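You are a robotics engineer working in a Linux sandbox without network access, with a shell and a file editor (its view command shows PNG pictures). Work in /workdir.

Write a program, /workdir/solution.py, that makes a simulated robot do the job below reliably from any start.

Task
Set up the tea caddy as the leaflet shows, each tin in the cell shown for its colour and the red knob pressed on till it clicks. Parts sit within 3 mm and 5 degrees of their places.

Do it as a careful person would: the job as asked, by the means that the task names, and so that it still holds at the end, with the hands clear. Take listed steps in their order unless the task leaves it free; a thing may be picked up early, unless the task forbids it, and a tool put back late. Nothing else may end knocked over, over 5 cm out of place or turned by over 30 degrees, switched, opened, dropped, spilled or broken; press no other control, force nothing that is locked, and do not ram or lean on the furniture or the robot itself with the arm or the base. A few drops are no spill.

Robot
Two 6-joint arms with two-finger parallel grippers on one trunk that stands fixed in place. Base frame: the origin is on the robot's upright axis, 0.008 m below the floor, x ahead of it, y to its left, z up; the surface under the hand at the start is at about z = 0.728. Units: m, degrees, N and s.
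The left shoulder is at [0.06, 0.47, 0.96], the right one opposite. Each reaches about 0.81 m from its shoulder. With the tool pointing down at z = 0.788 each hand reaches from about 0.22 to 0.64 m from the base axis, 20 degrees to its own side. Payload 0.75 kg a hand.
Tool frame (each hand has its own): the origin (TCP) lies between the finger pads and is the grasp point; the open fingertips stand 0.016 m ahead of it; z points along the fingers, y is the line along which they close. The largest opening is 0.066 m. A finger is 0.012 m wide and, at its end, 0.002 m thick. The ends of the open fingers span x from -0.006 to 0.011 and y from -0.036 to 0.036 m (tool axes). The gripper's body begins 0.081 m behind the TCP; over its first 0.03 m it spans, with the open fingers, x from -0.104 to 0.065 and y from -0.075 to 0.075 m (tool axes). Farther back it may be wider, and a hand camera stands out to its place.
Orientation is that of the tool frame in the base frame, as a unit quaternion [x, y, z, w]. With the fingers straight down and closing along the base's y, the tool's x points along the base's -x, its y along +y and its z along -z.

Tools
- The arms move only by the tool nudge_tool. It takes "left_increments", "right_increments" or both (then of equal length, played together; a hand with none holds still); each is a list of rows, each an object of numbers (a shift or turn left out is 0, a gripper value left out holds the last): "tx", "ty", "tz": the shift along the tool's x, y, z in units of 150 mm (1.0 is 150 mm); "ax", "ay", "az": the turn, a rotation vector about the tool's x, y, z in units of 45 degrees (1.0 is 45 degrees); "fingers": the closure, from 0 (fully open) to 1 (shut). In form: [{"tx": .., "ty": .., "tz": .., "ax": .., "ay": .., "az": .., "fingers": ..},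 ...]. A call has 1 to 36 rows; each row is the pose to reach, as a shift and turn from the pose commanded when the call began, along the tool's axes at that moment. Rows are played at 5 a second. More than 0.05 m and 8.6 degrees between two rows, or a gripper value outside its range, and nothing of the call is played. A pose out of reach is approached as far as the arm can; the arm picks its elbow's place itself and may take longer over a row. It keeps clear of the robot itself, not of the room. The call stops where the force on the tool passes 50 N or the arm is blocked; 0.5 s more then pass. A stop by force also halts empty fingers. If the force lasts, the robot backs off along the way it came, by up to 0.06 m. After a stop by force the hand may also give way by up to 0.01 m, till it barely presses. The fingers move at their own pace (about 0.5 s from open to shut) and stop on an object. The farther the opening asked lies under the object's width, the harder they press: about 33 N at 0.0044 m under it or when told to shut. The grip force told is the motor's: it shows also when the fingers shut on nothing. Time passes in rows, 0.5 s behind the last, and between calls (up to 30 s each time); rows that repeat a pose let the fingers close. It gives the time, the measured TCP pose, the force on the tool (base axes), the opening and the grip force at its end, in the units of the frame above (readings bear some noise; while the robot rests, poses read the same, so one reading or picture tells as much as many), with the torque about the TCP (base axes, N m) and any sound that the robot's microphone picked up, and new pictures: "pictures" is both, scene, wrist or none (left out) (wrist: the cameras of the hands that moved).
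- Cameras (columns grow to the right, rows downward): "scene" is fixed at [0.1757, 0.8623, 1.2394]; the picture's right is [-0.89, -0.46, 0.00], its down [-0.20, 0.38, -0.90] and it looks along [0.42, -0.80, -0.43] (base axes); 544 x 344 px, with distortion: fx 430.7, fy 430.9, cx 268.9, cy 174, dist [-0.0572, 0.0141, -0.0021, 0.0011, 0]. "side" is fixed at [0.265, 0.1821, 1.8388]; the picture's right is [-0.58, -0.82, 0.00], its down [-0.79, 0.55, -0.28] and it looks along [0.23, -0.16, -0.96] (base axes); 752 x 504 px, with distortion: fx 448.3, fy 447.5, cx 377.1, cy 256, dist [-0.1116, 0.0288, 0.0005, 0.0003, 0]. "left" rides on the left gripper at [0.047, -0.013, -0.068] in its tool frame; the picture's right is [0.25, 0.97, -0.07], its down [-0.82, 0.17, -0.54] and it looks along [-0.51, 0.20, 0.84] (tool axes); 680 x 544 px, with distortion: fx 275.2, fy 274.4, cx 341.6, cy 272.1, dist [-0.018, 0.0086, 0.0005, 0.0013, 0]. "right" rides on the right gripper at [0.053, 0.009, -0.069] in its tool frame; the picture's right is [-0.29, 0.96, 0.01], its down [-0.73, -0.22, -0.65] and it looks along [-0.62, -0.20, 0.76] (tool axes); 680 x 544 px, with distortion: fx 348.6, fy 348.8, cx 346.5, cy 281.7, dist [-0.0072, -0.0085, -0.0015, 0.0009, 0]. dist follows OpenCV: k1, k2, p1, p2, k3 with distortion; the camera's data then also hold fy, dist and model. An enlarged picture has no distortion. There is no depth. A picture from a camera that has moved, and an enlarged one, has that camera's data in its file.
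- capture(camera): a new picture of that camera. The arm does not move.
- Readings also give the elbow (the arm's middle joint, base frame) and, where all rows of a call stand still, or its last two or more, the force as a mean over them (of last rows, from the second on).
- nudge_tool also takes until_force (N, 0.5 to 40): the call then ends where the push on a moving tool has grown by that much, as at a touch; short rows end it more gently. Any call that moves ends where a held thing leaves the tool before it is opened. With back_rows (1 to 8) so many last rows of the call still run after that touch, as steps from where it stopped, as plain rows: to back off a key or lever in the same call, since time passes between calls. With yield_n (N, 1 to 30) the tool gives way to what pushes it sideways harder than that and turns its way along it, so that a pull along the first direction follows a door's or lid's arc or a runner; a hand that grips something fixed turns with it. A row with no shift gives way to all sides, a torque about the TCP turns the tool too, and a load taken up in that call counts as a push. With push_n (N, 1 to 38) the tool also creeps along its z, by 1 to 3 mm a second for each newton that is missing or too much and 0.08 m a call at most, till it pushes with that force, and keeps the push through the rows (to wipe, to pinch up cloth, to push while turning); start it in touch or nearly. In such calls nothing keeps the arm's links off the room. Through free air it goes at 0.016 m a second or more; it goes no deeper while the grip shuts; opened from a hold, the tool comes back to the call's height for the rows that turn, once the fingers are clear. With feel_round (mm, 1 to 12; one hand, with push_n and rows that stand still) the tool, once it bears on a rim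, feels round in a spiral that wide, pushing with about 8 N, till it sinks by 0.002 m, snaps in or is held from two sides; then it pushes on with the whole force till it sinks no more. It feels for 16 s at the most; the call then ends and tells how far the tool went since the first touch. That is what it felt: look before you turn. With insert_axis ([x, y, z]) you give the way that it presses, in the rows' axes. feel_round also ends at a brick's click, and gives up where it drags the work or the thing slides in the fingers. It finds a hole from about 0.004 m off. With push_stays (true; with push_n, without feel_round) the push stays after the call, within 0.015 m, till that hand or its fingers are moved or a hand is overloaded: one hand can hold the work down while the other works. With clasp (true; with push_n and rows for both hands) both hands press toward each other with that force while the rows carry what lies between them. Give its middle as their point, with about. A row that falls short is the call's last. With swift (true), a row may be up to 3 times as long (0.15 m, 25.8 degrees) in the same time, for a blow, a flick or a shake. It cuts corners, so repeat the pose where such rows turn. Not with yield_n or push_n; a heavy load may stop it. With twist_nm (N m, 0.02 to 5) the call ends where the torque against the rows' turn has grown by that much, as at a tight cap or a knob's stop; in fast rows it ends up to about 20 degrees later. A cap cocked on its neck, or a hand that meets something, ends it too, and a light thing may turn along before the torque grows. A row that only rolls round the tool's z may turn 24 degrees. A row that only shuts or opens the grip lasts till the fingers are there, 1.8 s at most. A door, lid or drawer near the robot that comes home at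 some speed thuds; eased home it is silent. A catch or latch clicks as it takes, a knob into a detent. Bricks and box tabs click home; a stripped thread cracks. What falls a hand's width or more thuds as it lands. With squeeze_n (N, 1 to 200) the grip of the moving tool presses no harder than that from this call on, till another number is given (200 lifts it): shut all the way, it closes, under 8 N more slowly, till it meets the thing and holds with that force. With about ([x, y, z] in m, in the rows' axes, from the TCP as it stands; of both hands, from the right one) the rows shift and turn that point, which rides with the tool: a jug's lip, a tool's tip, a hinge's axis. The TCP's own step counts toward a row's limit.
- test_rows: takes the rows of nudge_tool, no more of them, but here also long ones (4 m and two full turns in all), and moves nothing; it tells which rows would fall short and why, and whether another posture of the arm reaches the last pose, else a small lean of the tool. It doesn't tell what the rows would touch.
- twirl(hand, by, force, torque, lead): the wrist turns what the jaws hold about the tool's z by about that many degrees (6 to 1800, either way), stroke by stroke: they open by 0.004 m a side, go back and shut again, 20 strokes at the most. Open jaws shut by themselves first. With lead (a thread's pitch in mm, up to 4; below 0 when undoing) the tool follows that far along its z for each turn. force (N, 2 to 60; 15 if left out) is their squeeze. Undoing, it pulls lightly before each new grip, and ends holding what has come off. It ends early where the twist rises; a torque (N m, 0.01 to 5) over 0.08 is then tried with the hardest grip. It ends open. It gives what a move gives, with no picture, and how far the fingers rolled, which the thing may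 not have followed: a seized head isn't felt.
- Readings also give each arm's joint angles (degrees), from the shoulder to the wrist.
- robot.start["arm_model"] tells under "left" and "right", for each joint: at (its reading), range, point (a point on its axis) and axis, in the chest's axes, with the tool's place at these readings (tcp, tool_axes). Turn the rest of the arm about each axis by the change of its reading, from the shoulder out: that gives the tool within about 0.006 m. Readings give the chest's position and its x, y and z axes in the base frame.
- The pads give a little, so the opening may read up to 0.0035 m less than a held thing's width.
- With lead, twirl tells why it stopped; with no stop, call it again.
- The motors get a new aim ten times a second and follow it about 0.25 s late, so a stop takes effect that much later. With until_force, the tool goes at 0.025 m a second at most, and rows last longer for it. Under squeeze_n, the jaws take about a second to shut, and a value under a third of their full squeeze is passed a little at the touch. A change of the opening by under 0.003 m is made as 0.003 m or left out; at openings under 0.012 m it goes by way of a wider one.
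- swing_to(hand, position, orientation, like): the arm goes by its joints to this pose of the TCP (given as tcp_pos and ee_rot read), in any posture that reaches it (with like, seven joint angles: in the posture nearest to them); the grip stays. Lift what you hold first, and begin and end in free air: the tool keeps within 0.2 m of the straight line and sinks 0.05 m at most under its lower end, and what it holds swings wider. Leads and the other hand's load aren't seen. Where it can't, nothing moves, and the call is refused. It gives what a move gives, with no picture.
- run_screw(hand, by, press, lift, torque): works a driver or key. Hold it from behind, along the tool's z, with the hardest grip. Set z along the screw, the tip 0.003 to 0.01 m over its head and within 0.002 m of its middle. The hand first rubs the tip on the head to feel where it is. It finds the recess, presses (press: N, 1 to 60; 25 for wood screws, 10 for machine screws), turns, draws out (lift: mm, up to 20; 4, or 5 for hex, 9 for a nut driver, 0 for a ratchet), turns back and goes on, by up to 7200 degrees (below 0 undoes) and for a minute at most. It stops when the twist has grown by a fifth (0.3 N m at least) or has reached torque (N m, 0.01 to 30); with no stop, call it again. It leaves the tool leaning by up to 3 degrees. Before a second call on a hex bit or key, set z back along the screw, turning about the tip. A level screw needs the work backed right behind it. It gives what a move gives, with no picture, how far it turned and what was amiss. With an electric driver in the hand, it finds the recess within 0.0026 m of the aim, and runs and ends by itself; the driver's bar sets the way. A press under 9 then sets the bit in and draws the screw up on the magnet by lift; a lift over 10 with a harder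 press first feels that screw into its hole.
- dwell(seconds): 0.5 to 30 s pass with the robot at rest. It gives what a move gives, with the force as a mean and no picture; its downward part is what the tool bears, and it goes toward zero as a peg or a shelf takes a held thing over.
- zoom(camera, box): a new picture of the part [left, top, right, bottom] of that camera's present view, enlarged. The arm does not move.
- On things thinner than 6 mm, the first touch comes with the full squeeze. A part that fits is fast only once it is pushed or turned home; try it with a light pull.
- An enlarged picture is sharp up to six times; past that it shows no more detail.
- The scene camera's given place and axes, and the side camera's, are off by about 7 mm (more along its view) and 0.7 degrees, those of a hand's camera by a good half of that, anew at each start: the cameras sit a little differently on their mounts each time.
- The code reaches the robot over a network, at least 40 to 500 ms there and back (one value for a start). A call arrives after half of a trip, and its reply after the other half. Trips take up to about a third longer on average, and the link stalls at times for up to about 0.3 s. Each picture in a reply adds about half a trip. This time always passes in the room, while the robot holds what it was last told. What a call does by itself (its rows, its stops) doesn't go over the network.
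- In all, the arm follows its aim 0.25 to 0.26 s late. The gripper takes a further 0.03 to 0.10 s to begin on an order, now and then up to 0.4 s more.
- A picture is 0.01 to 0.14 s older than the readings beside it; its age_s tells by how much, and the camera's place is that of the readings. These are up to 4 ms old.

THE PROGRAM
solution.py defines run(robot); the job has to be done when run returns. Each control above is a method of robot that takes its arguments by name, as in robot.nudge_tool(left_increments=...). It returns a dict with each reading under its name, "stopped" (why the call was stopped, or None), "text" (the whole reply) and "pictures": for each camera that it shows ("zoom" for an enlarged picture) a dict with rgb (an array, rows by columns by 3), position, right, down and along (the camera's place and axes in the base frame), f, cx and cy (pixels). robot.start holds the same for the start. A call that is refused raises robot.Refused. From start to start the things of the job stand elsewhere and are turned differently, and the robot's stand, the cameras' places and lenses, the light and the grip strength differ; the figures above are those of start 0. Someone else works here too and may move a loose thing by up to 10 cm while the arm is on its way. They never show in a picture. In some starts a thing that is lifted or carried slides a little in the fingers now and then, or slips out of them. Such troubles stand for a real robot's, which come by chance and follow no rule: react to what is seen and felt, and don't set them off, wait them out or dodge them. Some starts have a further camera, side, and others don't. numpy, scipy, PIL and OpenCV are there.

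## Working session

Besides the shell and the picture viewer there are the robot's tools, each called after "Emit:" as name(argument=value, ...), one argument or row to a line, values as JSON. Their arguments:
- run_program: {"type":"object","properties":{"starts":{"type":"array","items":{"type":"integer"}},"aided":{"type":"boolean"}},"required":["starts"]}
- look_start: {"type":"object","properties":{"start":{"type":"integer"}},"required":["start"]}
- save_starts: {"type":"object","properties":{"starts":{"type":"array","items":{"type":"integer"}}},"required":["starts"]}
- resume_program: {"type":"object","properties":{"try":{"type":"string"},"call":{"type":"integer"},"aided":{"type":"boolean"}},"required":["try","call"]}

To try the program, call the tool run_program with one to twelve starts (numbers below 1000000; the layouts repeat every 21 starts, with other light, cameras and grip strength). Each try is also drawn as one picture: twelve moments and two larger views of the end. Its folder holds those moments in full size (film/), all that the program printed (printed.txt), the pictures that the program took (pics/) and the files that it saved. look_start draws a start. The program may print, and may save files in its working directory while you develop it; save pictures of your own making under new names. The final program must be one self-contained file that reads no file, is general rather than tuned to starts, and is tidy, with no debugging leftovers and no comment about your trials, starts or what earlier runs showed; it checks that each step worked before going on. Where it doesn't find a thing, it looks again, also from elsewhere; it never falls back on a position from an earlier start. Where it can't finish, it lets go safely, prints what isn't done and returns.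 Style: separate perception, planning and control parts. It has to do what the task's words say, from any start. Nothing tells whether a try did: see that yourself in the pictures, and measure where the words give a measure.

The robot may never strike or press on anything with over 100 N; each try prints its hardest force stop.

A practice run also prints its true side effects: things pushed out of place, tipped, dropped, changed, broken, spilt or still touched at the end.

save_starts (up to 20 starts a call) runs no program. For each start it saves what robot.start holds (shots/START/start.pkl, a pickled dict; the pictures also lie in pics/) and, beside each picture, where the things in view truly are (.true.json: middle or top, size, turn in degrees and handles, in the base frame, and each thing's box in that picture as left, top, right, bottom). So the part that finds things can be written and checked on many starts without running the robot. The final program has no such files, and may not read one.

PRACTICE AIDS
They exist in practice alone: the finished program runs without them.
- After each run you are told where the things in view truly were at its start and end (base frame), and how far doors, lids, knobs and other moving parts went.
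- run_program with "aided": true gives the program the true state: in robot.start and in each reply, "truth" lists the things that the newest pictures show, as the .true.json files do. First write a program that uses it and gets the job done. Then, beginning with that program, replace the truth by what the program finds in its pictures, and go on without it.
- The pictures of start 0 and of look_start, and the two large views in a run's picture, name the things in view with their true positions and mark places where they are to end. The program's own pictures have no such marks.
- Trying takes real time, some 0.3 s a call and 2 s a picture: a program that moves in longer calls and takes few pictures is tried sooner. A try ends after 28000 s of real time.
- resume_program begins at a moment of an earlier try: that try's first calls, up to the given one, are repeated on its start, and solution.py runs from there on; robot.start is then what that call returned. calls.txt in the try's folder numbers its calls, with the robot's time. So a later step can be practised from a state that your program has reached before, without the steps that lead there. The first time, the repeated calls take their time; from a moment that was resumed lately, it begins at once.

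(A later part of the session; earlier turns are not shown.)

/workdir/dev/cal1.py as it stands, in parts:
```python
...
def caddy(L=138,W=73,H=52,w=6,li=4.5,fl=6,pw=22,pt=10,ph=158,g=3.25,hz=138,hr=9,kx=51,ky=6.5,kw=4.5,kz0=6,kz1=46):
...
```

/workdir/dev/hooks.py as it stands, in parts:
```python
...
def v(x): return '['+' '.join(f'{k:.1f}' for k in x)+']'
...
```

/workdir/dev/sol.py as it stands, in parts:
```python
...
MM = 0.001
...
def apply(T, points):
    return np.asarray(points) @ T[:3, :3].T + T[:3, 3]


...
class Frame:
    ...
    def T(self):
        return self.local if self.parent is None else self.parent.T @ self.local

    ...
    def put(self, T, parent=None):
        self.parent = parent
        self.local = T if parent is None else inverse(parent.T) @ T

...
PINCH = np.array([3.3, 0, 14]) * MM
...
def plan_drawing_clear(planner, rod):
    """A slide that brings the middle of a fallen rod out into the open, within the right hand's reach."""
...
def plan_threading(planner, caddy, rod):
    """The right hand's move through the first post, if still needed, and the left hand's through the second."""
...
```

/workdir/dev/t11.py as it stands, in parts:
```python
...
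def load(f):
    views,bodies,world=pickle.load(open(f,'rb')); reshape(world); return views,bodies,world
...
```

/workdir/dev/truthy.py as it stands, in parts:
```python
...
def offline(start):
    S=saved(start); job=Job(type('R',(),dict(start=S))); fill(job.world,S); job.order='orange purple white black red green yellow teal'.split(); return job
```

```bash
cd /workdir/dev && cat truthy.py t15.py; cat ../src/f_finding.py
```

```text
import sol; from sol import *
NAMES=dict(assam='red',rooibos='orange',chamomile='yellow',green='green',mint='teal',berry='purple',jasmine='white',chai='black')
def truth(r,n): return [t for t in r['truth'] if t['name']==n]
def tscale(S): return truth(S,'caddy handle')[0]['size'][2]/.329
def tcaddy(S):
    t=truth(S,'tea caddy')[0]; return pose(turn(Z*t['yaw']*DEG),[*t['centre'][:2],t['foot_top_z'][0]])@shift([0,-.005,0])
def fill(w,S):
    s=w.caddy.scale=tscale(S); w.caddy.put(tcaddy(S)); w.measure(); shorts=list(w.shorts)
    for t in S['truth']:
        n=t['name']; T=pose(turn(Z*t['yaw']*DEG),[*t['centre'][:2],t['foot_top_z'][0]])
        if 'tin' in n: w.tins[NAMES[n.split()[0]]].put(T)
        if 'knob' in n: w.knob.put(T)
        if 'short' in n: shorts.pop().put(T)
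        if 'long' in n: w.long.put(T); w.rack.put(T@shift([0,-.04*s,-.008*s]))
        if 'card' in n: w.card.put(T)
        if n=='caddy handle':
            a=(t['yaw']+90)%180+(0 if t['tilt']==90 else 7.5)
            w.rod.put(pose(turn(Z*a*DEG)@turn(Y*t['tilt']*DEG),t['centre'])@shift([0,0,-ROD_LENGTH/2*MM*s]))
            w.rest.put(pose(turn(Z*a*DEG),[*t['centre'][:2],w.table]))
    for b in w.plates: b.put(b.T,w.rack)
    for b in w.things: b.lost=False
    return w
def saved(start):
    import pickle,json,glob
    S=pickle.load(open(f'/workdir/shots/{start}/start.pkl','rb')); tr={}
    for f in glob.glob(f'/workdir/shots/{start}/**/*.true.json',recursive=True):
        J=json.load(open(f))
        for t in (J if isinstance(J,list) else J['things']): tr[t['name']+str(t['centre'])]=t
    S['truth']=list(tr.values()); return S
def offline(start):
    S=saved(start); job=Job(type('R',(),dict(start=S))); fill(job.world,S); job.order='orange purple white black red green yellow teal'.split(); return job
import sys,pickle,time; from truthy import *
def v(x): return '['+' '.join(f'{k:.1f}' for k in x)+']'
U=spreads(1,1)
_m=Search.merit; M=[]
def mm(s,b,T,sp):
    r=_m(s,b,T,sp); M.append((b.name,r,T[2,2])); return r
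Search.merit=mm
def test(f):
    M.clear()
    shots=pickle.load(open(f,'rb'))[0]; st=int(f.split('start')[-1].split('/')[0]) if 'runs' in f else int(f.split('/')[-1][:-4]); tw=fill(World(),saved(st%21))
    t0=time.time(); chains=list({s.limb.chain.name:s.limb.chain for s in shots}.values())
    for c in chains: c.offsets=c.sag=np.zeros(6)
    w=World(); calibrate_arms(chains,shots,w); print('##',st,v(difference(tw.caddy.T,w.caddy.T)/U),'%.3f %.3f'%(w.scale,tw.scale),'%.1fs'%(time.time()-t0),end=' ')
    find_lost(Search([s.view for s in shots],w),w); A=tw.caddy.T@inverse(w.caddy.T)
    for b in w.things[1:]:
        e=min(norm(apply(A,b.p)-t.p) for t in tw.things if t.name==b.name)/MM
        if b.lost or e>5: print(b.name,'LOST' if b.lost else '%.0f'%e,end='; ')
    print('%.1fs'%(time.time()-t0),end=' ')
    print(' '.join(n[:2]+':'+'/'.join('%d'%(100*r) for k,r,z in M if k==n) for n in dict.fromkeys(m[0] for m in M))); return shots,w
    R=[read_leaflet(s.view,w) for s in shots]; print({''.join(c[0] for c in r):R.count(r) for r in R if r},'%.1fs'%(time.time()-t0))
    return shots,w
if __name__=='__main__':
  for st in sys.argv[1:]: test(st)


# Brightness against the table's, as a logarithm, for the colours that have no hue.
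BRIGHTNESS = {"white": (0.2, 9), "black": (-9, -0.35), "grey": (-9, -0.45)}
CLEARLY = 0.6
LYING = pose(turn(Y * np.pi / 2))


def resemblance(tones, colour):
    """How much each tone (two chroma values and the brightness) looks like the colour, from 0 to 1."""
    hue = np.array(CHROMA[colour], np.float32)
    share = np.clip(tones[..., :2] @ hue / (hue @ hue + 1e-6), 0.6, 1.2)
    misfit = ((tones[..., :2] - share[..., None] * hue) ** 2).sum(-1) / (0.07 + 0.16 * norm(hue)) ** 2
    misfit += ((tones[..., 2] - np.clip(tones[..., 2], *BRIGHTNESS.get(colour, (-1.2, 9)))) / 0.1) ** 2
    return np.exp(-misfit / 2)


def pixel_grid(view, step):
    return np.stack(np.meshgrid(*(np.arange(n // step) * step + (step - 1) / 2 for n in view.size)), -1)


def tones_of(view, world):
    """The picture's chroma and brightness, balanced on the table top."""
    rgb = cv2.GaussianBlur(view.rgb, (3, 3), 0)
    tones = np.dstack([chroma(rgb), np.log(rgb.max(2) + np.float32(6))])
    pixels, eye = pixel_grid(view, 12).reshape(-1, 2), view.camera.p
    rays = view.rays(pixels)
    spots = eye + rays * (eye[2] - world.table) / np.maximum(-rays[:, 2:], 1e-3)
    bare = (np.abs(spots[:, :2] - (0.48, 0)) < (0.25, 0.55)).all(1) & (first_hits(eye, spots, world.known + view.masks)[1] < 0)
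    columns, rows = pixels[bare if bare.sum() > 30 else ...].astype(int).T
    return tones - np.median(tones[rows, columns], axis=0) + np.float32([*CHROMA["table"], 0])


def probes_of(body, stance, count=48):
    """Points in the body's upper part, and points close beside it, in its own frame."""
    shape = body.shape
    placed = apply(stance, shape.vertices)
    lo, hi = placed.min(0) - (0.016, 0.016, 0), placed.max(0) + (0.016, 0.016, 0)
    lo[2] = hi[2] - (4 * MM if shape is TIN and stance[2, 2] > 0.5 else 0.7 * (hi[2] - lo[2]))
    points = np.random.default_rng(0).uniform(lo, hi, (3000, 3))
    beside = (hull_planes(placed[:, :2]) @ np.c_[points[:, :2], np.ones(len(points))].T).max(0)
    points = apply(inverse(stance), points)
    return [body.scale * points[chosen][:count] for chosen in (shape.distance(points) < 0, np.abs(beside - 0.01) < 0.005)]


class Search:
    """Finds things on the table: the views vote by colour for poses, and the edges decide among the best."""

    STEP = 6 * MM

    def __init__(self, views, world, middle=(0.52, 0), reach=(0.34, 0.66)):
        self.views, self.world = views, world
        self.tones = [cv2.resize(tones_of(view, world), None, fx=1 / 4, fy=1 / 4, interpolation=cv2.INTER_AREA) for view in views]
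        self.rays = [view.rays(pixel_grid(view, 4).reshape(-1, 2)) for view in views]
        self.depths = [np.where(self._paper(*seen), 0, np.inf) for seen in zip(views, self.tones, self.rays)]
        self.behind = [np.full(len(rays), "", "U8") for rays in self.rays]
        spans = [np.arange(m - r - 0.12, m + r + 0.12, self.STEP) for m, r in zip(middle, reach)]
        self.grid = np.stack(np.meshgrid(*spans, indexing="ij"), -1)
        self.allowed = (np.abs(self.grid - middle[:2]) < reach).all(-1) & over_table(self.grid)
        self.levels = {}
        self.cover([world.trunk], masks=True)

    def _paper(self, view, tones, rays):
        """The white areas that are too large for a tin, with what is printed on them."""
        white = (resemblance(tones, "white") > 0.3).astype(np.uint8)
        labels = cv2.connectedComponents(white)[1]
        depth = (view.camera.p[2] - self.world.table) / np.maximum(-rays[:, 2], 0.2)
        large = np.bincount(labels.ravel(), (4 * depth / view.focal[0]) ** 2) > 0.02
        return cv2.morphologyEx(white * large[labels], cv2.MORPH_CLOSE, np.ones((13, 13))).ravel() > 0

    def cover(self, bodies, masks=False):
        """Note for each pixel how far away these bodies are, and their colour."""
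        for view, rays, depth, behind in zip(self.views, self.rays, self.depths, self.behind):
            shown = [*bodies, *view.masks * masks]
            distance, index = first_hits(view.camera.p, view.camera.p + rays, shown)
            nearer = distance < depth
            depth[nearer], behind[nearer] = distance[nearer], np.array([b.colour for b in shown])[index[nearer]]

    def likeness(self, colour):
        """For each view, how much each pixel speaks for the colour, and up to what depth it can tell."""
        for tones, depth, behind in zip(self.tones, self.depths, self.behind):
            tones, depth = tones.reshape(-1, 3), depth.copy()
            likeness = resemblance(tones, colour)
            for known in set(behind) - {""}:
                there = behind == known
                likeness[there] *= likeness[there] > resemblance(tones[there], known)
                if norm(np.subtract(CHROMA[known], CHROMA[colour])) < 0.1:
                    depth[there] = 0
            yield likeness, depth

    def share(self, likeness, level):
        """The share of the views in which each grid point at this level has the colour."""
        points = np.dstack([self.grid, np.full(self.allowed.shape, self.world.table + (level + 0.5) * self.STEP)])
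        if level not in self.levels:
            self.levels[level] = [(np.where(view.holds(p), (p + 0.5) // 4 @ (1, view.size[0] // 4), 0).astype(np.int16),
                                   np.where(view.holds(p), np.linalg.norm(points - view.camera.p, axis=2), np.inf).astype(np.float16))
                                  for view in self.views for p in [view.project(points)]]
        seen = [(alike[cells], far < depth[cells]) for (alike, depth), (cells, far) in zip(likeness, self.levels[level])]
        return sum(alike * free for alike, free in seen) / (1 + sum(free for _, free in seen))

    def scores(self, body, stances):
        """How well the body's colour fits at each grid point; a stance is its pose over the table's origin."""
        share = cache(partial(self.share, list(self.likeness(body.colour))))
        scores = np.zeros((len(stances), *self.allowed.shape), np.float32)
        for probes, weight in zip(probes_of(body, stances[0]), (1, -0.8)):
            for stance, score in zip(stances, scores):
                for x, y, z in apply(stance, probes) / self.STEP:
                    score += weight / len(probes) * np.roll(share(max(int(z), 0)), (-round(x), -round(y)), (0, 1))
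        return scores

    def peaks(self, scores, stances, count=6):
        """The poses with the highest scores, some way apart."""
        scores = np.where(self.allowed, scores, -1)
        for _ in range(count):
            k, *cell = np.unravel_index(np.argmax(scores), scores.shape)
            spot = self.grid[tuple(cell)]
            yield shift((*spot, self.world.table)) @ stances[k]
            scores[:, np.linalg.norm(self.grid - spot, axis=-1) < 30 * MM] = -1
            if scores.max() < 0.08:
                return

    def gains(self, colour, point):
        """For each view, what each pixel is worth to the silhouette of a thing near this point."""
        return [np.float32((likeness - 0.4) * ((depth > norm(point - view.camera.p)) | (depth > 0.1) & (likeness > 0.4)))
                .reshape(view.size[::-1] // 4) for view, (likeness, depth) in zip(self.views, self.likeness(colour))]

    def overlaps(self, bodies, gains, reach=0):
        """For each view, how well the silhouettes cover their colour when shifted, and the best shift (px)."""
        solids = [body.outside(solid) for body in bodies for solid in body.shape.solids]
        points, ends = np.vstack(solids), np.cumsum(list(map(len, solids)))[:-1]
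        for view, gain in zip(self.views, gains):
            silhouette = np.zeros(np.add(gain.shape, 2 * reach), np.float32)
            pixels = np.clip((view.project(points) + 0.5) / 4 + reach, -999, 999).astype(np.int32)
            for part in np.split(pixels, ends):
                cv2.fillConvexPoly(silhouette, cv2.convexHull(part), 1)
            scores = cv2.matchTemplate(silhouette, gain, cv2.TM_CCORR) if reach else (silhouette * gain).sum(keepdims=True)
            _, score, _, corner = cv2.minMaxLoc(scores)
            yield score, 4.0 * (reach - np.array(corner))

    def coverage(self, body, markers, point):
        """A function that tells for a pose of the body how well the markers' silhouettes cover their colours."""
        gains = {marker.colour: self.gains(marker.colour, point) for marker in markers}

        def score(T):
            body.put(T)
            return sum(score for colour in gains
                       for score, _ in self.overlaps([b for b in markers if b.colour == colour], gains[colour]))

        return score

    @staticmethod
    def polish(body, T, score, freedoms=(0, 1, 5), steps=(12, 12, 6, 3)):
        """Shift and turn the body, on the table unless it has more freedoms, to where the score is best."""
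        for step, freedom in itertools.product(steps, freedoms):
            move = np.eye(6)[freedom] * step * MM * (1 if freedom < 3 else 0.6 / body.shape.radius)
            middle = pose(turn(Z * yaw_of(T @ pose(turn(Z * np.pi / 2)))), apply(T, body.shape.centre * body.scale))
            T = max([middle @ twist(sign * move) @ inverse(middle) @ T for sign in (0, -1, 1)], key=score)
        return T

    def merit(self, body, T, spread):
        """Fit the body, with what it carries, from this pose on; 0 unless its edges are there."""
        group = self.world.group(body)
        body.put(T)
        fit = Fit(list(itertools.product(self.views, group)), [b for b in self.world.things if not b.lost or b in group],
                  {body: spread_about(body, shift(body.middle), spread)}, (1, 0.6, 0.3, 0.1))
        count, share = fit.support()
        return fit.evidence() * (count > 15 and share > 0.35)

    def accept(self, body):
        body.put(body.T, self.world.carrier_of(body))
        for b in self.world.group(body):
            b.lost = False
        self.cover(self.world.group(body))

    def tumbled(self, body):
        """Poses for a part that has come to rest on other things, in any way."""
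        likeness = list(self.likeness(body.colour))
        cloud = np.array([np.maximum(self.share(likeness, level) - 0.4, 0) * self.allowed for level in range(26)])
        cloud = gaussian_filter(cloud, 0.35 * body.shape.radius / self.STEP, mode="constant")
        level, *cell = np.unravel_index(np.argmax(cloud), cloud.shape)
        point = np.r_[self.grid[tuple(cell)], self.world.table + (level + 0.5) * self.STEP]
        score = self.coverage(body, [body], point)
        poses = [pose(R, point) @ shift(-body.shape.centre * body.scale) for R in Rotation.random(400, 0).as_matrix()]
        for count, steps in ((16, (24, 12)), (6, (24, 12, 12, 6)), (3, (12, 6, 6, 3, 3))):
            poses = [self.polish(body, T, score, range(6), steps) for T in sorted(poses, key=score)[-count:]]
        return [T for T in poses if score(T) > 0]

    def guesses(self, body):
        """Lists of poses worth trying, with their spreads: on the table, in a seat, and anywhere."""
        vacancies = self.world.vacancies(body)
        for stances, spread in stances_of(body):
            scores = self.scores(body, stances) * self.allowed
            for T in self.peaks(scores, stances) if scores.max() > 0.08 else ():
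                if body.shape not in (TIN, KNOB):
                    T = self.polish(body, T, self.coverage(body, [body], apply(T, body.shape.centre)))
                yield [T], spread
        if body.shape not in (CADDY, RACK):
            yield vacancies, spreads((3, 3, 1), (0.5, 0.5, 0.5))
            yield self.tumbled(body), spreads(4, 5)

    def locate(self, body):
        """Take the best of the guesses; one that is clearly right and on the table ends the search."""
        before, best, most = body.T, None, 0
        for poses, spread in self.guesses(body):
            flips = [body.flipped(T) for T in poses if body.shape not in (CADDY, RACK)]
            for T in poses + flips:
                merit = self.merit(body, T, spread) * plausibility(T)
                if merit > 1.02 * most:
                    best, most = body.T, merit
            if most > CLEARLY and self.world.carrier_of(body.copy_at(best)) is None:
                break
        body.put(best if most else before)
        if most:
            self.accept(body)


def plausibility(T):
    """Things seldom stand on their heads."""
    return 0.85 if T[2, 2] < -0.9 else 1


def stances_of(body):
    """Groups of poses in which the body can rest over the table's origin, each with the spreads of such a pose."""
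    def turned(T, rise=0.0, step=5, middle=0.0, span=180):
        T = shift((rise * MM * Z - apply(T, body.shape.centre) * (1, 1, 0)) * body.scale) @ T
        return [pose(turn(Z * (middle + yaw * DEG))) @ T for yaw in range(-span, span, step)]

    level, round_, askew = spreads((5, 5, 1), (0.1, 0.1, 3)), spreads((5, 5, 1), (0.1, 0.1, 0)), spreads(6, 4)
    if body.shape in (TIN, KNOB):
        radius = TIN_RADIUS if body.shape is TIN else KNOB_RADIUS
        return [([pose()], round_), (turned(LYING, radius, 15), spreads((5, 5, 1), (0.5, 0.5, 8)))]
    if body.shape is ROD:
        return [(turned(LYING, rise, 4), askew) for rise in (ROD_AXIS - 3, 11)]
    if body.shape in (SHORT, LONG, CARD):
        return [(turned(pose(turn(X * np.pi / 2)), PLATE / 2), askew)]
    return [(turned(pose(), middle=yaw_of(body.T), span=90), level)]


def find_caddy(search, caddy):
    """A rough pose of the caddy, and how far each picture shows it from there, since the arms aren't calibrated yet."""
    def overlaps(T):
        caddy.put(T)
        return list(zip(*search.overlaps([caddy], gains, 12)))

    stances = stances_of(caddy)[0][0]
    voted = next(search.peaks(search.scores(caddy, stances), stances))
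    gains = search.gains(caddy.colour, voted[:3, 3])
    best = max([voted @ pose(turn(Z * yaw * DEG)) for yaw in range(-40, 41, 4)], key=lambda T: sum(overlaps(T)[0]))
    return overlaps(best)[1]


def find_rack(search, rack, plates):
    """Find the rack by its plates, and which slots hold the long divider and the card while all are there."""
    (stances, spread), before, slots = stances_of(rack)[0], rack.T, search.world.slots
    orders = [[plate.local for plate in plates]]
    if len(plates) == len(slots):
        orders = [[slots[k] for k in order] for order in itertools.permutations(range(5)) if order[0] < order[1] < order[2]]
    kinds = {plate.shape: plate for plate in plates}
    maps = {shape: search.scores(plate, [T @ slots[2] for T in stances]) for shape, plate in kinds.items()}

    def scores(order):
        return np.array([sum(np.roll(maps[plate.shape][k], -np.round((T @ slot)[:2, 3] / search.STEP).astype(int), (0, 1))
                             for plate, slot in zip(plates, order)) for k, T in enumerate(stances)])

    def merit(order):
        for plate, slot in zip(plates, order):
            plate.local = slot
        voted = next(search.peaks(scores(order), stances))
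        return search.merit(rack, search.polish(rack, voted, search.coverage(rack, plates, voted[:3, 3])), spread)

    if merit(max(sorted(orders, key=lambda order: scores(order).max())[-2:], key=merit)):
        group = [rack, *plates]
        Fit(list(itertools.product(search.views, group)), search.world.known + group,
            {rack: 0.5 * spread, **dict.fromkeys(plates, spreads((10, 0.3, 0.3), 0.2))}, (1, 0.6, 0.3, 0.1))
        search.accept(rack)
    else:
        rack.put(before)


def find_lost(search, world):
    """Search for all things whose places aren't known."""
    search.cover(world.known)
    for body in world.missing:
        if body is world.rack and len(world.group(body)) > 1:
            find_rack(search, body, world.group(body)[1:])
        elif body.parent is None and body is not world.rest:
            search.locate(body)
    if world.rest.lost and not world.rod.lost:
        middle, axis = world.rod.at(0, 0, ROD_LENGTH / 2), world.rod.T[:3, 2]
        under = pose(turn(Z * np.arctan2(axis[1], axis[0])), (*middle[:2], world.table))
        search.merit(world.rest, under, spreads((8, 8, 0.5), (0.1, 0.1, 5)))
        search.accept(world.rest)


def round_spots(mask):
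    """The middle of each round spot in the mask, and the matrix that maps the unit circle to its outline."""
    count, labels, stats, _ = cv2.connectedComponentsWithStats(mask.astype(np.uint8), connectivity=4)
    for k in range(1, count):
        left, top, width, height, area = stats[k]
        if 30 < area < 8000:
            pixels = np.argwhere(labels[top:top + height, left:left + width] == k)[:, ::-1] + (left, top)
            outline = 2 * np.linalg.cholesky(np.cov(pixels.T) + np.eye(2) / 12)
            if area > 0.9 * np.pi * np.linalg.det(outline):
                yield pixels.mean(0), outline


def read_leaflet(view, world):
    """The colours in the leaflet's view from above, back row first and from left to right; None if not seen."""
    tones = tones_of(view, world)
    wood = np.maximum(resemblance(tones, "oak"), 0.25)
    spots = [spot for colour in ("red", "yellow", "green", "teal", "purple", "black")
             for spot in round_spots(resemblance(tones, colour) > wood)]
    middles = np.array([middle for middle, _ in spots])
    cells = np.array([(column, row, 1) for row in range(2) for column in range(4)])
    patch = np.array([(a, b, 0) for a in (-0.15, 0, 0.15) for b in (-0.15, 0, 0.15)])
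    best, most = None, 0.3
    for (first, outline), second in itertools.product(spots, middles):
        across, ray = np.linalg.solve(outline, second - first), view.rays([first])[0]
        right = unit(view.project(view.camera.p + ray + 0.01 * np.cross(ray, Z)) - first)
        if not (2.1 < norm(across) < 3.6 and unit(second - first) @ right > 0.3):
            continue
        axes = np.array([second - first, outline @ (-across[1], across[0])])
        for cell in cells:
            lattice = np.vstack([axes, first - cell[:2] @ axes])
            gaps = np.linalg.norm(((cells @ lattice)[:, None] - middles) @ np.linalg.inv(axes), axis=2)
            near = gaps.min(1) < 0.35
            if near.sum() < 4 or np.linalg.matrix_rank(cells[near]) < 3:
                continue
            lattice = np.linalg.lstsq(cells[near], middles[gaps.argmin(1)[near]], rcond=None)[0]
            lids = np.median(cv2.remap(tones, np.float32((cells[:, None] + patch) @ lattice), None, cv2.INTER_LINEAR), axis=1)
            lids[:, 2] -= np.median(lids[:, 2]) - 0.1
            likeness = np.array([resemblance(lids, colour) for colour in TIN_COLOURS]).T
            rows, columns = linear_sum_assignment(-likeness)
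            if likeness[rows, columns].min() > most:
                best, most = tuple(TIN_COLOURS[k] for k in columns), likeness[rows, columns].min()
    return best
```

```bash
cd /workdir/dev && ls ../runs/*/shots.pkl | wc -l; (python3 t15.py ../runs/030_start{16,1,3,10}/shots.pkl ../runs/028*/shots.pkl > /tmp/a.txt 2>&1 &  python3 t15.py ../runs/030_start{12,14,18,19}/shots.pkl ../runs/029*/shots.pkl > /tmp/b.txt 2>&1; wait); cat /tmp/a.txt /tmp/b.txt | cut -c1-260
```

```text
45
## 16 [3.2 -5.9 0.4 0.0 0.0 0.2] 0.940 0.939 4.5s 15.3s ra:113/136/136 ro:126/162 re:91/74 or:98/98 ye:106/80 gr:89/70 te:105/87 pu:94/74 wh:128/124 bl:0/0/108/94 kn:105/82 ro:75
## 1 [-5.8 1.9 0.2 0.0 0.0 -0.0] 1.059 1.061 4.7s yellow tin 5; green tin 5; 15.8s ra:0/148/148 ro:166/0 re:98/74 or:82/69 ye:84/60 gr:95/89 te:100/90 pu:96/81 wh:145/120 bl:128/107 kn:120/81 ro:104
## 3 [1.4 -1.2 0.6 0.0 0.0 0.1] 0.931 0.933 4.5s 14.7s ra:114/133/133 ro:125/166 re:103/92 or:95/79 ye:98/77 gr:86/76 te:108/94 pu:103/88 wh:140/124 bl:115/86 kn:102/69 ro:97
## 10 [2.3 -5.0 0.5 0.0 0.0 0.7] 0.974 0.973 4.6s rod's rest 6; 14.5s ra:124/151/151 ro:172/131 re:100/86 or:110/86 ye:100/78 gr:90/82 te:115/89 pu:101/77 wh:160/139 bl:118/88 kn:99/83 ro:98
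## 0 [-0.5 0.3 -0.8 0.0 0.0 0.1] 1.061 1.061 4.4s 14.4s ra:126/147/147 ro:168/0 re:97/83 or:94/74 ye:94/77 gr:96/87 te:100/78 pu:89/64 wh:148/116 bl:126/106 kn:112/89 ro:98
## 10 [2.4 -4.3 -0.1 0.0 0.0 0.6] 0.976 0.973 4.4s rod's rest 6; 14.5s ra:123/150/150 ro:170/0 re:100/85 or:107/90 ye:100/78 gr:88/81 te:118/89 pu:102/78 wh:160/140 bl:123/86 kn:98/81 ro:93
## 2 [-4.6 0.9 -2.0 0.0 0.0 0.9] 1.017 1.015 4.3s 14.6s ra:115/141/141 ro:163/126 re:93/81 or:94/87 ye:87/62 gr:95/74 te:98/90 pu:82/75 wh:126/117 bl:113/91 kn:98/80 ro:84
## 3 [1.9 -1.4 0.5 0.0 0.0 0.1] 0.931 0.933 4.4s 14.7s ra:115/133/133 ro:169/0 re:101/89 or:96/79 ye:101/77 gr:87/79 te:108/92 pu:100/87 wh:143/121 bl:112/86 kn:99/69 ro:98
## 5 [1.7 4.0 -0.2 0.0 0.0 0.5] 1.002 1.000 4.3s rod's rest 6; 14.5s ra:112/128/128 ro:159/0 re:88/64 or:96/79 ye:109/83 gr:92/78 te:90/74 pu:88/74 wh:132/110 bl:112/85 kn:101/80 ro:97
## 6 [1.7 0.5 -0.9 0.0 0.0 -0.2] 0.963 0.960 4.3s 14.5s ra:122/140/140 ro:0/166 re:93/80 or:88/83 ye:101/87 gr:94/83 te:100/79 pu:94/76 wh:131/116 bl:121/114 kn:98/80 ro:93
## 8 [1.1 -2.1 -3.0 0.0 0.0 -0.2] 1.023 1.021 4.5s 14.5s ra:0/147/147 ro:172/0 re:87/77 or:104/98 ye:88/70 gr:93/70 te:94/82 pu:96/83 wh:153/130 bl:116/100 kn:119/85 ro:89
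## 9 [-4.2 3.8 -0.7 0.0 0.0 1.3] 1.050 1.049 4.4s 15.1s ra:0/140/140 ro:161/0 re:94/73 or:91/79 ye:86/65 gr:97/80 te:100/84 pu:88/70 wh:149/123 bl:123/95 kn:102/84 ro:86
## 12 [-9.1 -4.8 1.0 0.0 0.0 1.5] 1.064 1.067 4.8s rod's rest 7; 16.0s ra:125/148/148 ro:177/0 re:93/70 or:99/73 ye:105/74 gr:95/83 te:111/96 pu:104/91 wh:136/128 bl:134/110 kn:114/86 ro:85
## 14 [-1.1 -4.7 -0.0 0.0 0.0 0.2] 0.950 0.957 4.6s 14.9s ra:114/138/138 ro:0/170 re:87/75 or:100/87 ye:83/77 gr:93/81 te:109/88 pu:97/76 wh:143/117 bl:114/99 kn:101/75 ro:91
## 18 [-0.6 7.6 1.1 0.0 0.0 -0.2] 0.994 0.994 4.5s 14.9s ra:0/136/136 ro:167/0 re:91/72 or:96/78 ye:100/79 gr:95/82 te:104/97 pu:95/78 wh:131/115 bl:120/88 kn:126/82 ro:90
## 19 [6.8 1.4 1.1 0.0 0.0 -1.1] 0.935 0.933 4.3s 14.6s ra:123/143/143 ro:170/132 re:101/93 or:103/96 ye:104/86 gr:91/74 te:94/88 pu:96/81 wh:139/128 bl:126/103 kn:108/88 ro:93
## 1 [-5.8 1.8 0.8 0.0 0.0 -0.0] 1.059 1.061 4.6s green tin 5; 15.2s ra:0/147/147 ro:168/0 re:97/74 or:80/68 ye:80/58 gr:94/88 te:97/90 pu:94/81 wh:144/116 bl:129/105 kn:118/79 ro:104
## 10 [2.2 -4.8 0.4 0.0 0.0 0.7] 0.975 0.973 4.4s rod's rest 6; 14.6s ra:129/151/151 ro:173/0 re:101/86 or:111/88 ye:99/79 gr:89/82 te:121/86 pu:100/76 wh:160/137 bl:121/88 kn:101/81 ro:93
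## 12 [-9.0 -4.9 1.4 0.0 0.0 1.5] 1.064 1.067 4.6s rod's rest 6; 15.3s ra:124/147/147 ro:177/0 re:90/70 or:97/76 ye:102/73 gr:90/81 te:109/94 pu:103/92 wh:136/128 bl:130/107 kn:114/85 ro:86
## 14 [-0.6 -5.1 0.2 0.0 0.0 0.2] 0.951 0.957 4.5s 14.9s ra:114/137/137 ro:0/172 re:88/75 or:96/88 ye:82/75 gr:93/81 te:111/89 pu:96/78 wh:143/117 bl:120/98 kn:104/77 ro:93
## 15 [4.3 -4.6 -1.4 0.0 0.0 -0.4] 1.055 1.052 4.7s rod's rest 6; 15.5s ra:125/146/146 ro:173/132 re:93/74 or:99/89 ye:103/87 gr:85/77 te:107/92 pu:99/74 wh:161/131 bl:125/91 kn:111/92 ro:84
## 3 [1.3 -1.0 0.3 0.0 0.0 0.1] 0.932 0.933 4.5s 14.9s ra:115/133/133 ro:131/173 re:105/90 or:95/80 ye:95/74 gr:88/73 te:106/93 pu:102/86 wh:142/120 bl:107/82 kn:97/68 ro:98
## 5 [2.0 4.0 -0.4 0.0 0.0 0.6] 1.004 1.000 4.4s rod's rest 6; 14.8s ra:109/123/123 ro:166/124 re:86/63 or:94/77 ye:110/82 gr:91/78 te:89/72 pu:90/73 wh:139/107 bl:111/84 kn:101/83 ro:99
## 8 [0.5 -2.5 -2.4 0.0 0.0 -0.2] 1.024 1.021 4.4s 14.4s ra:120/148/148 ro:171/0 re:86/75 or:104/97 ye:87/70 gr:92/69 te:95/80 pu:97/82 wh:152/127 bl:117/101 kn:118/85 ro:90
```

```bash
cd /workdir/dev && cat > t27.py <<'E'
from hooks import *
job=offline(18); w=pickle.load(open('../runs/030_start18/world.pkl','rb')); job.world=job.planner.world=job.eyes.world=w
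print(v(w.rod.middle/MM),v(w.rod.T[:3,2]*100),v(w.caddy.p/MM),[b.name for b in w.missing])
for k in range(3):
    t=time.time(); m=plan_threading(job.planner,w.caddy,w.rod); print('thread',bool(m),time.time()-t)
    if m: break
    t=time.time(); m=plan_drawing_clear(job.planner,w.rod); print(m.arm.name,m.cost,v(apply(m.grip,PINCH)/MM),time.time()-t); w.rod.put(m.poses[-1]); print(v(w.rod.middle/MM),v(w.rod.T[:3,2]*100))
E
python3 t27.py
```

```text
[370.7 6.9 721.7] [-2.0 100.0 -1.8] [283.1 18.3 714.1] []
thread False 0.26704859733581543
right 11.915658978963817 [-0.0 -0.0 39.7] 0.4998462200164795
[410.7 -113.1 721.7] [-2.0 100.0 -1.8]
thread True 0.08551597595214844
```

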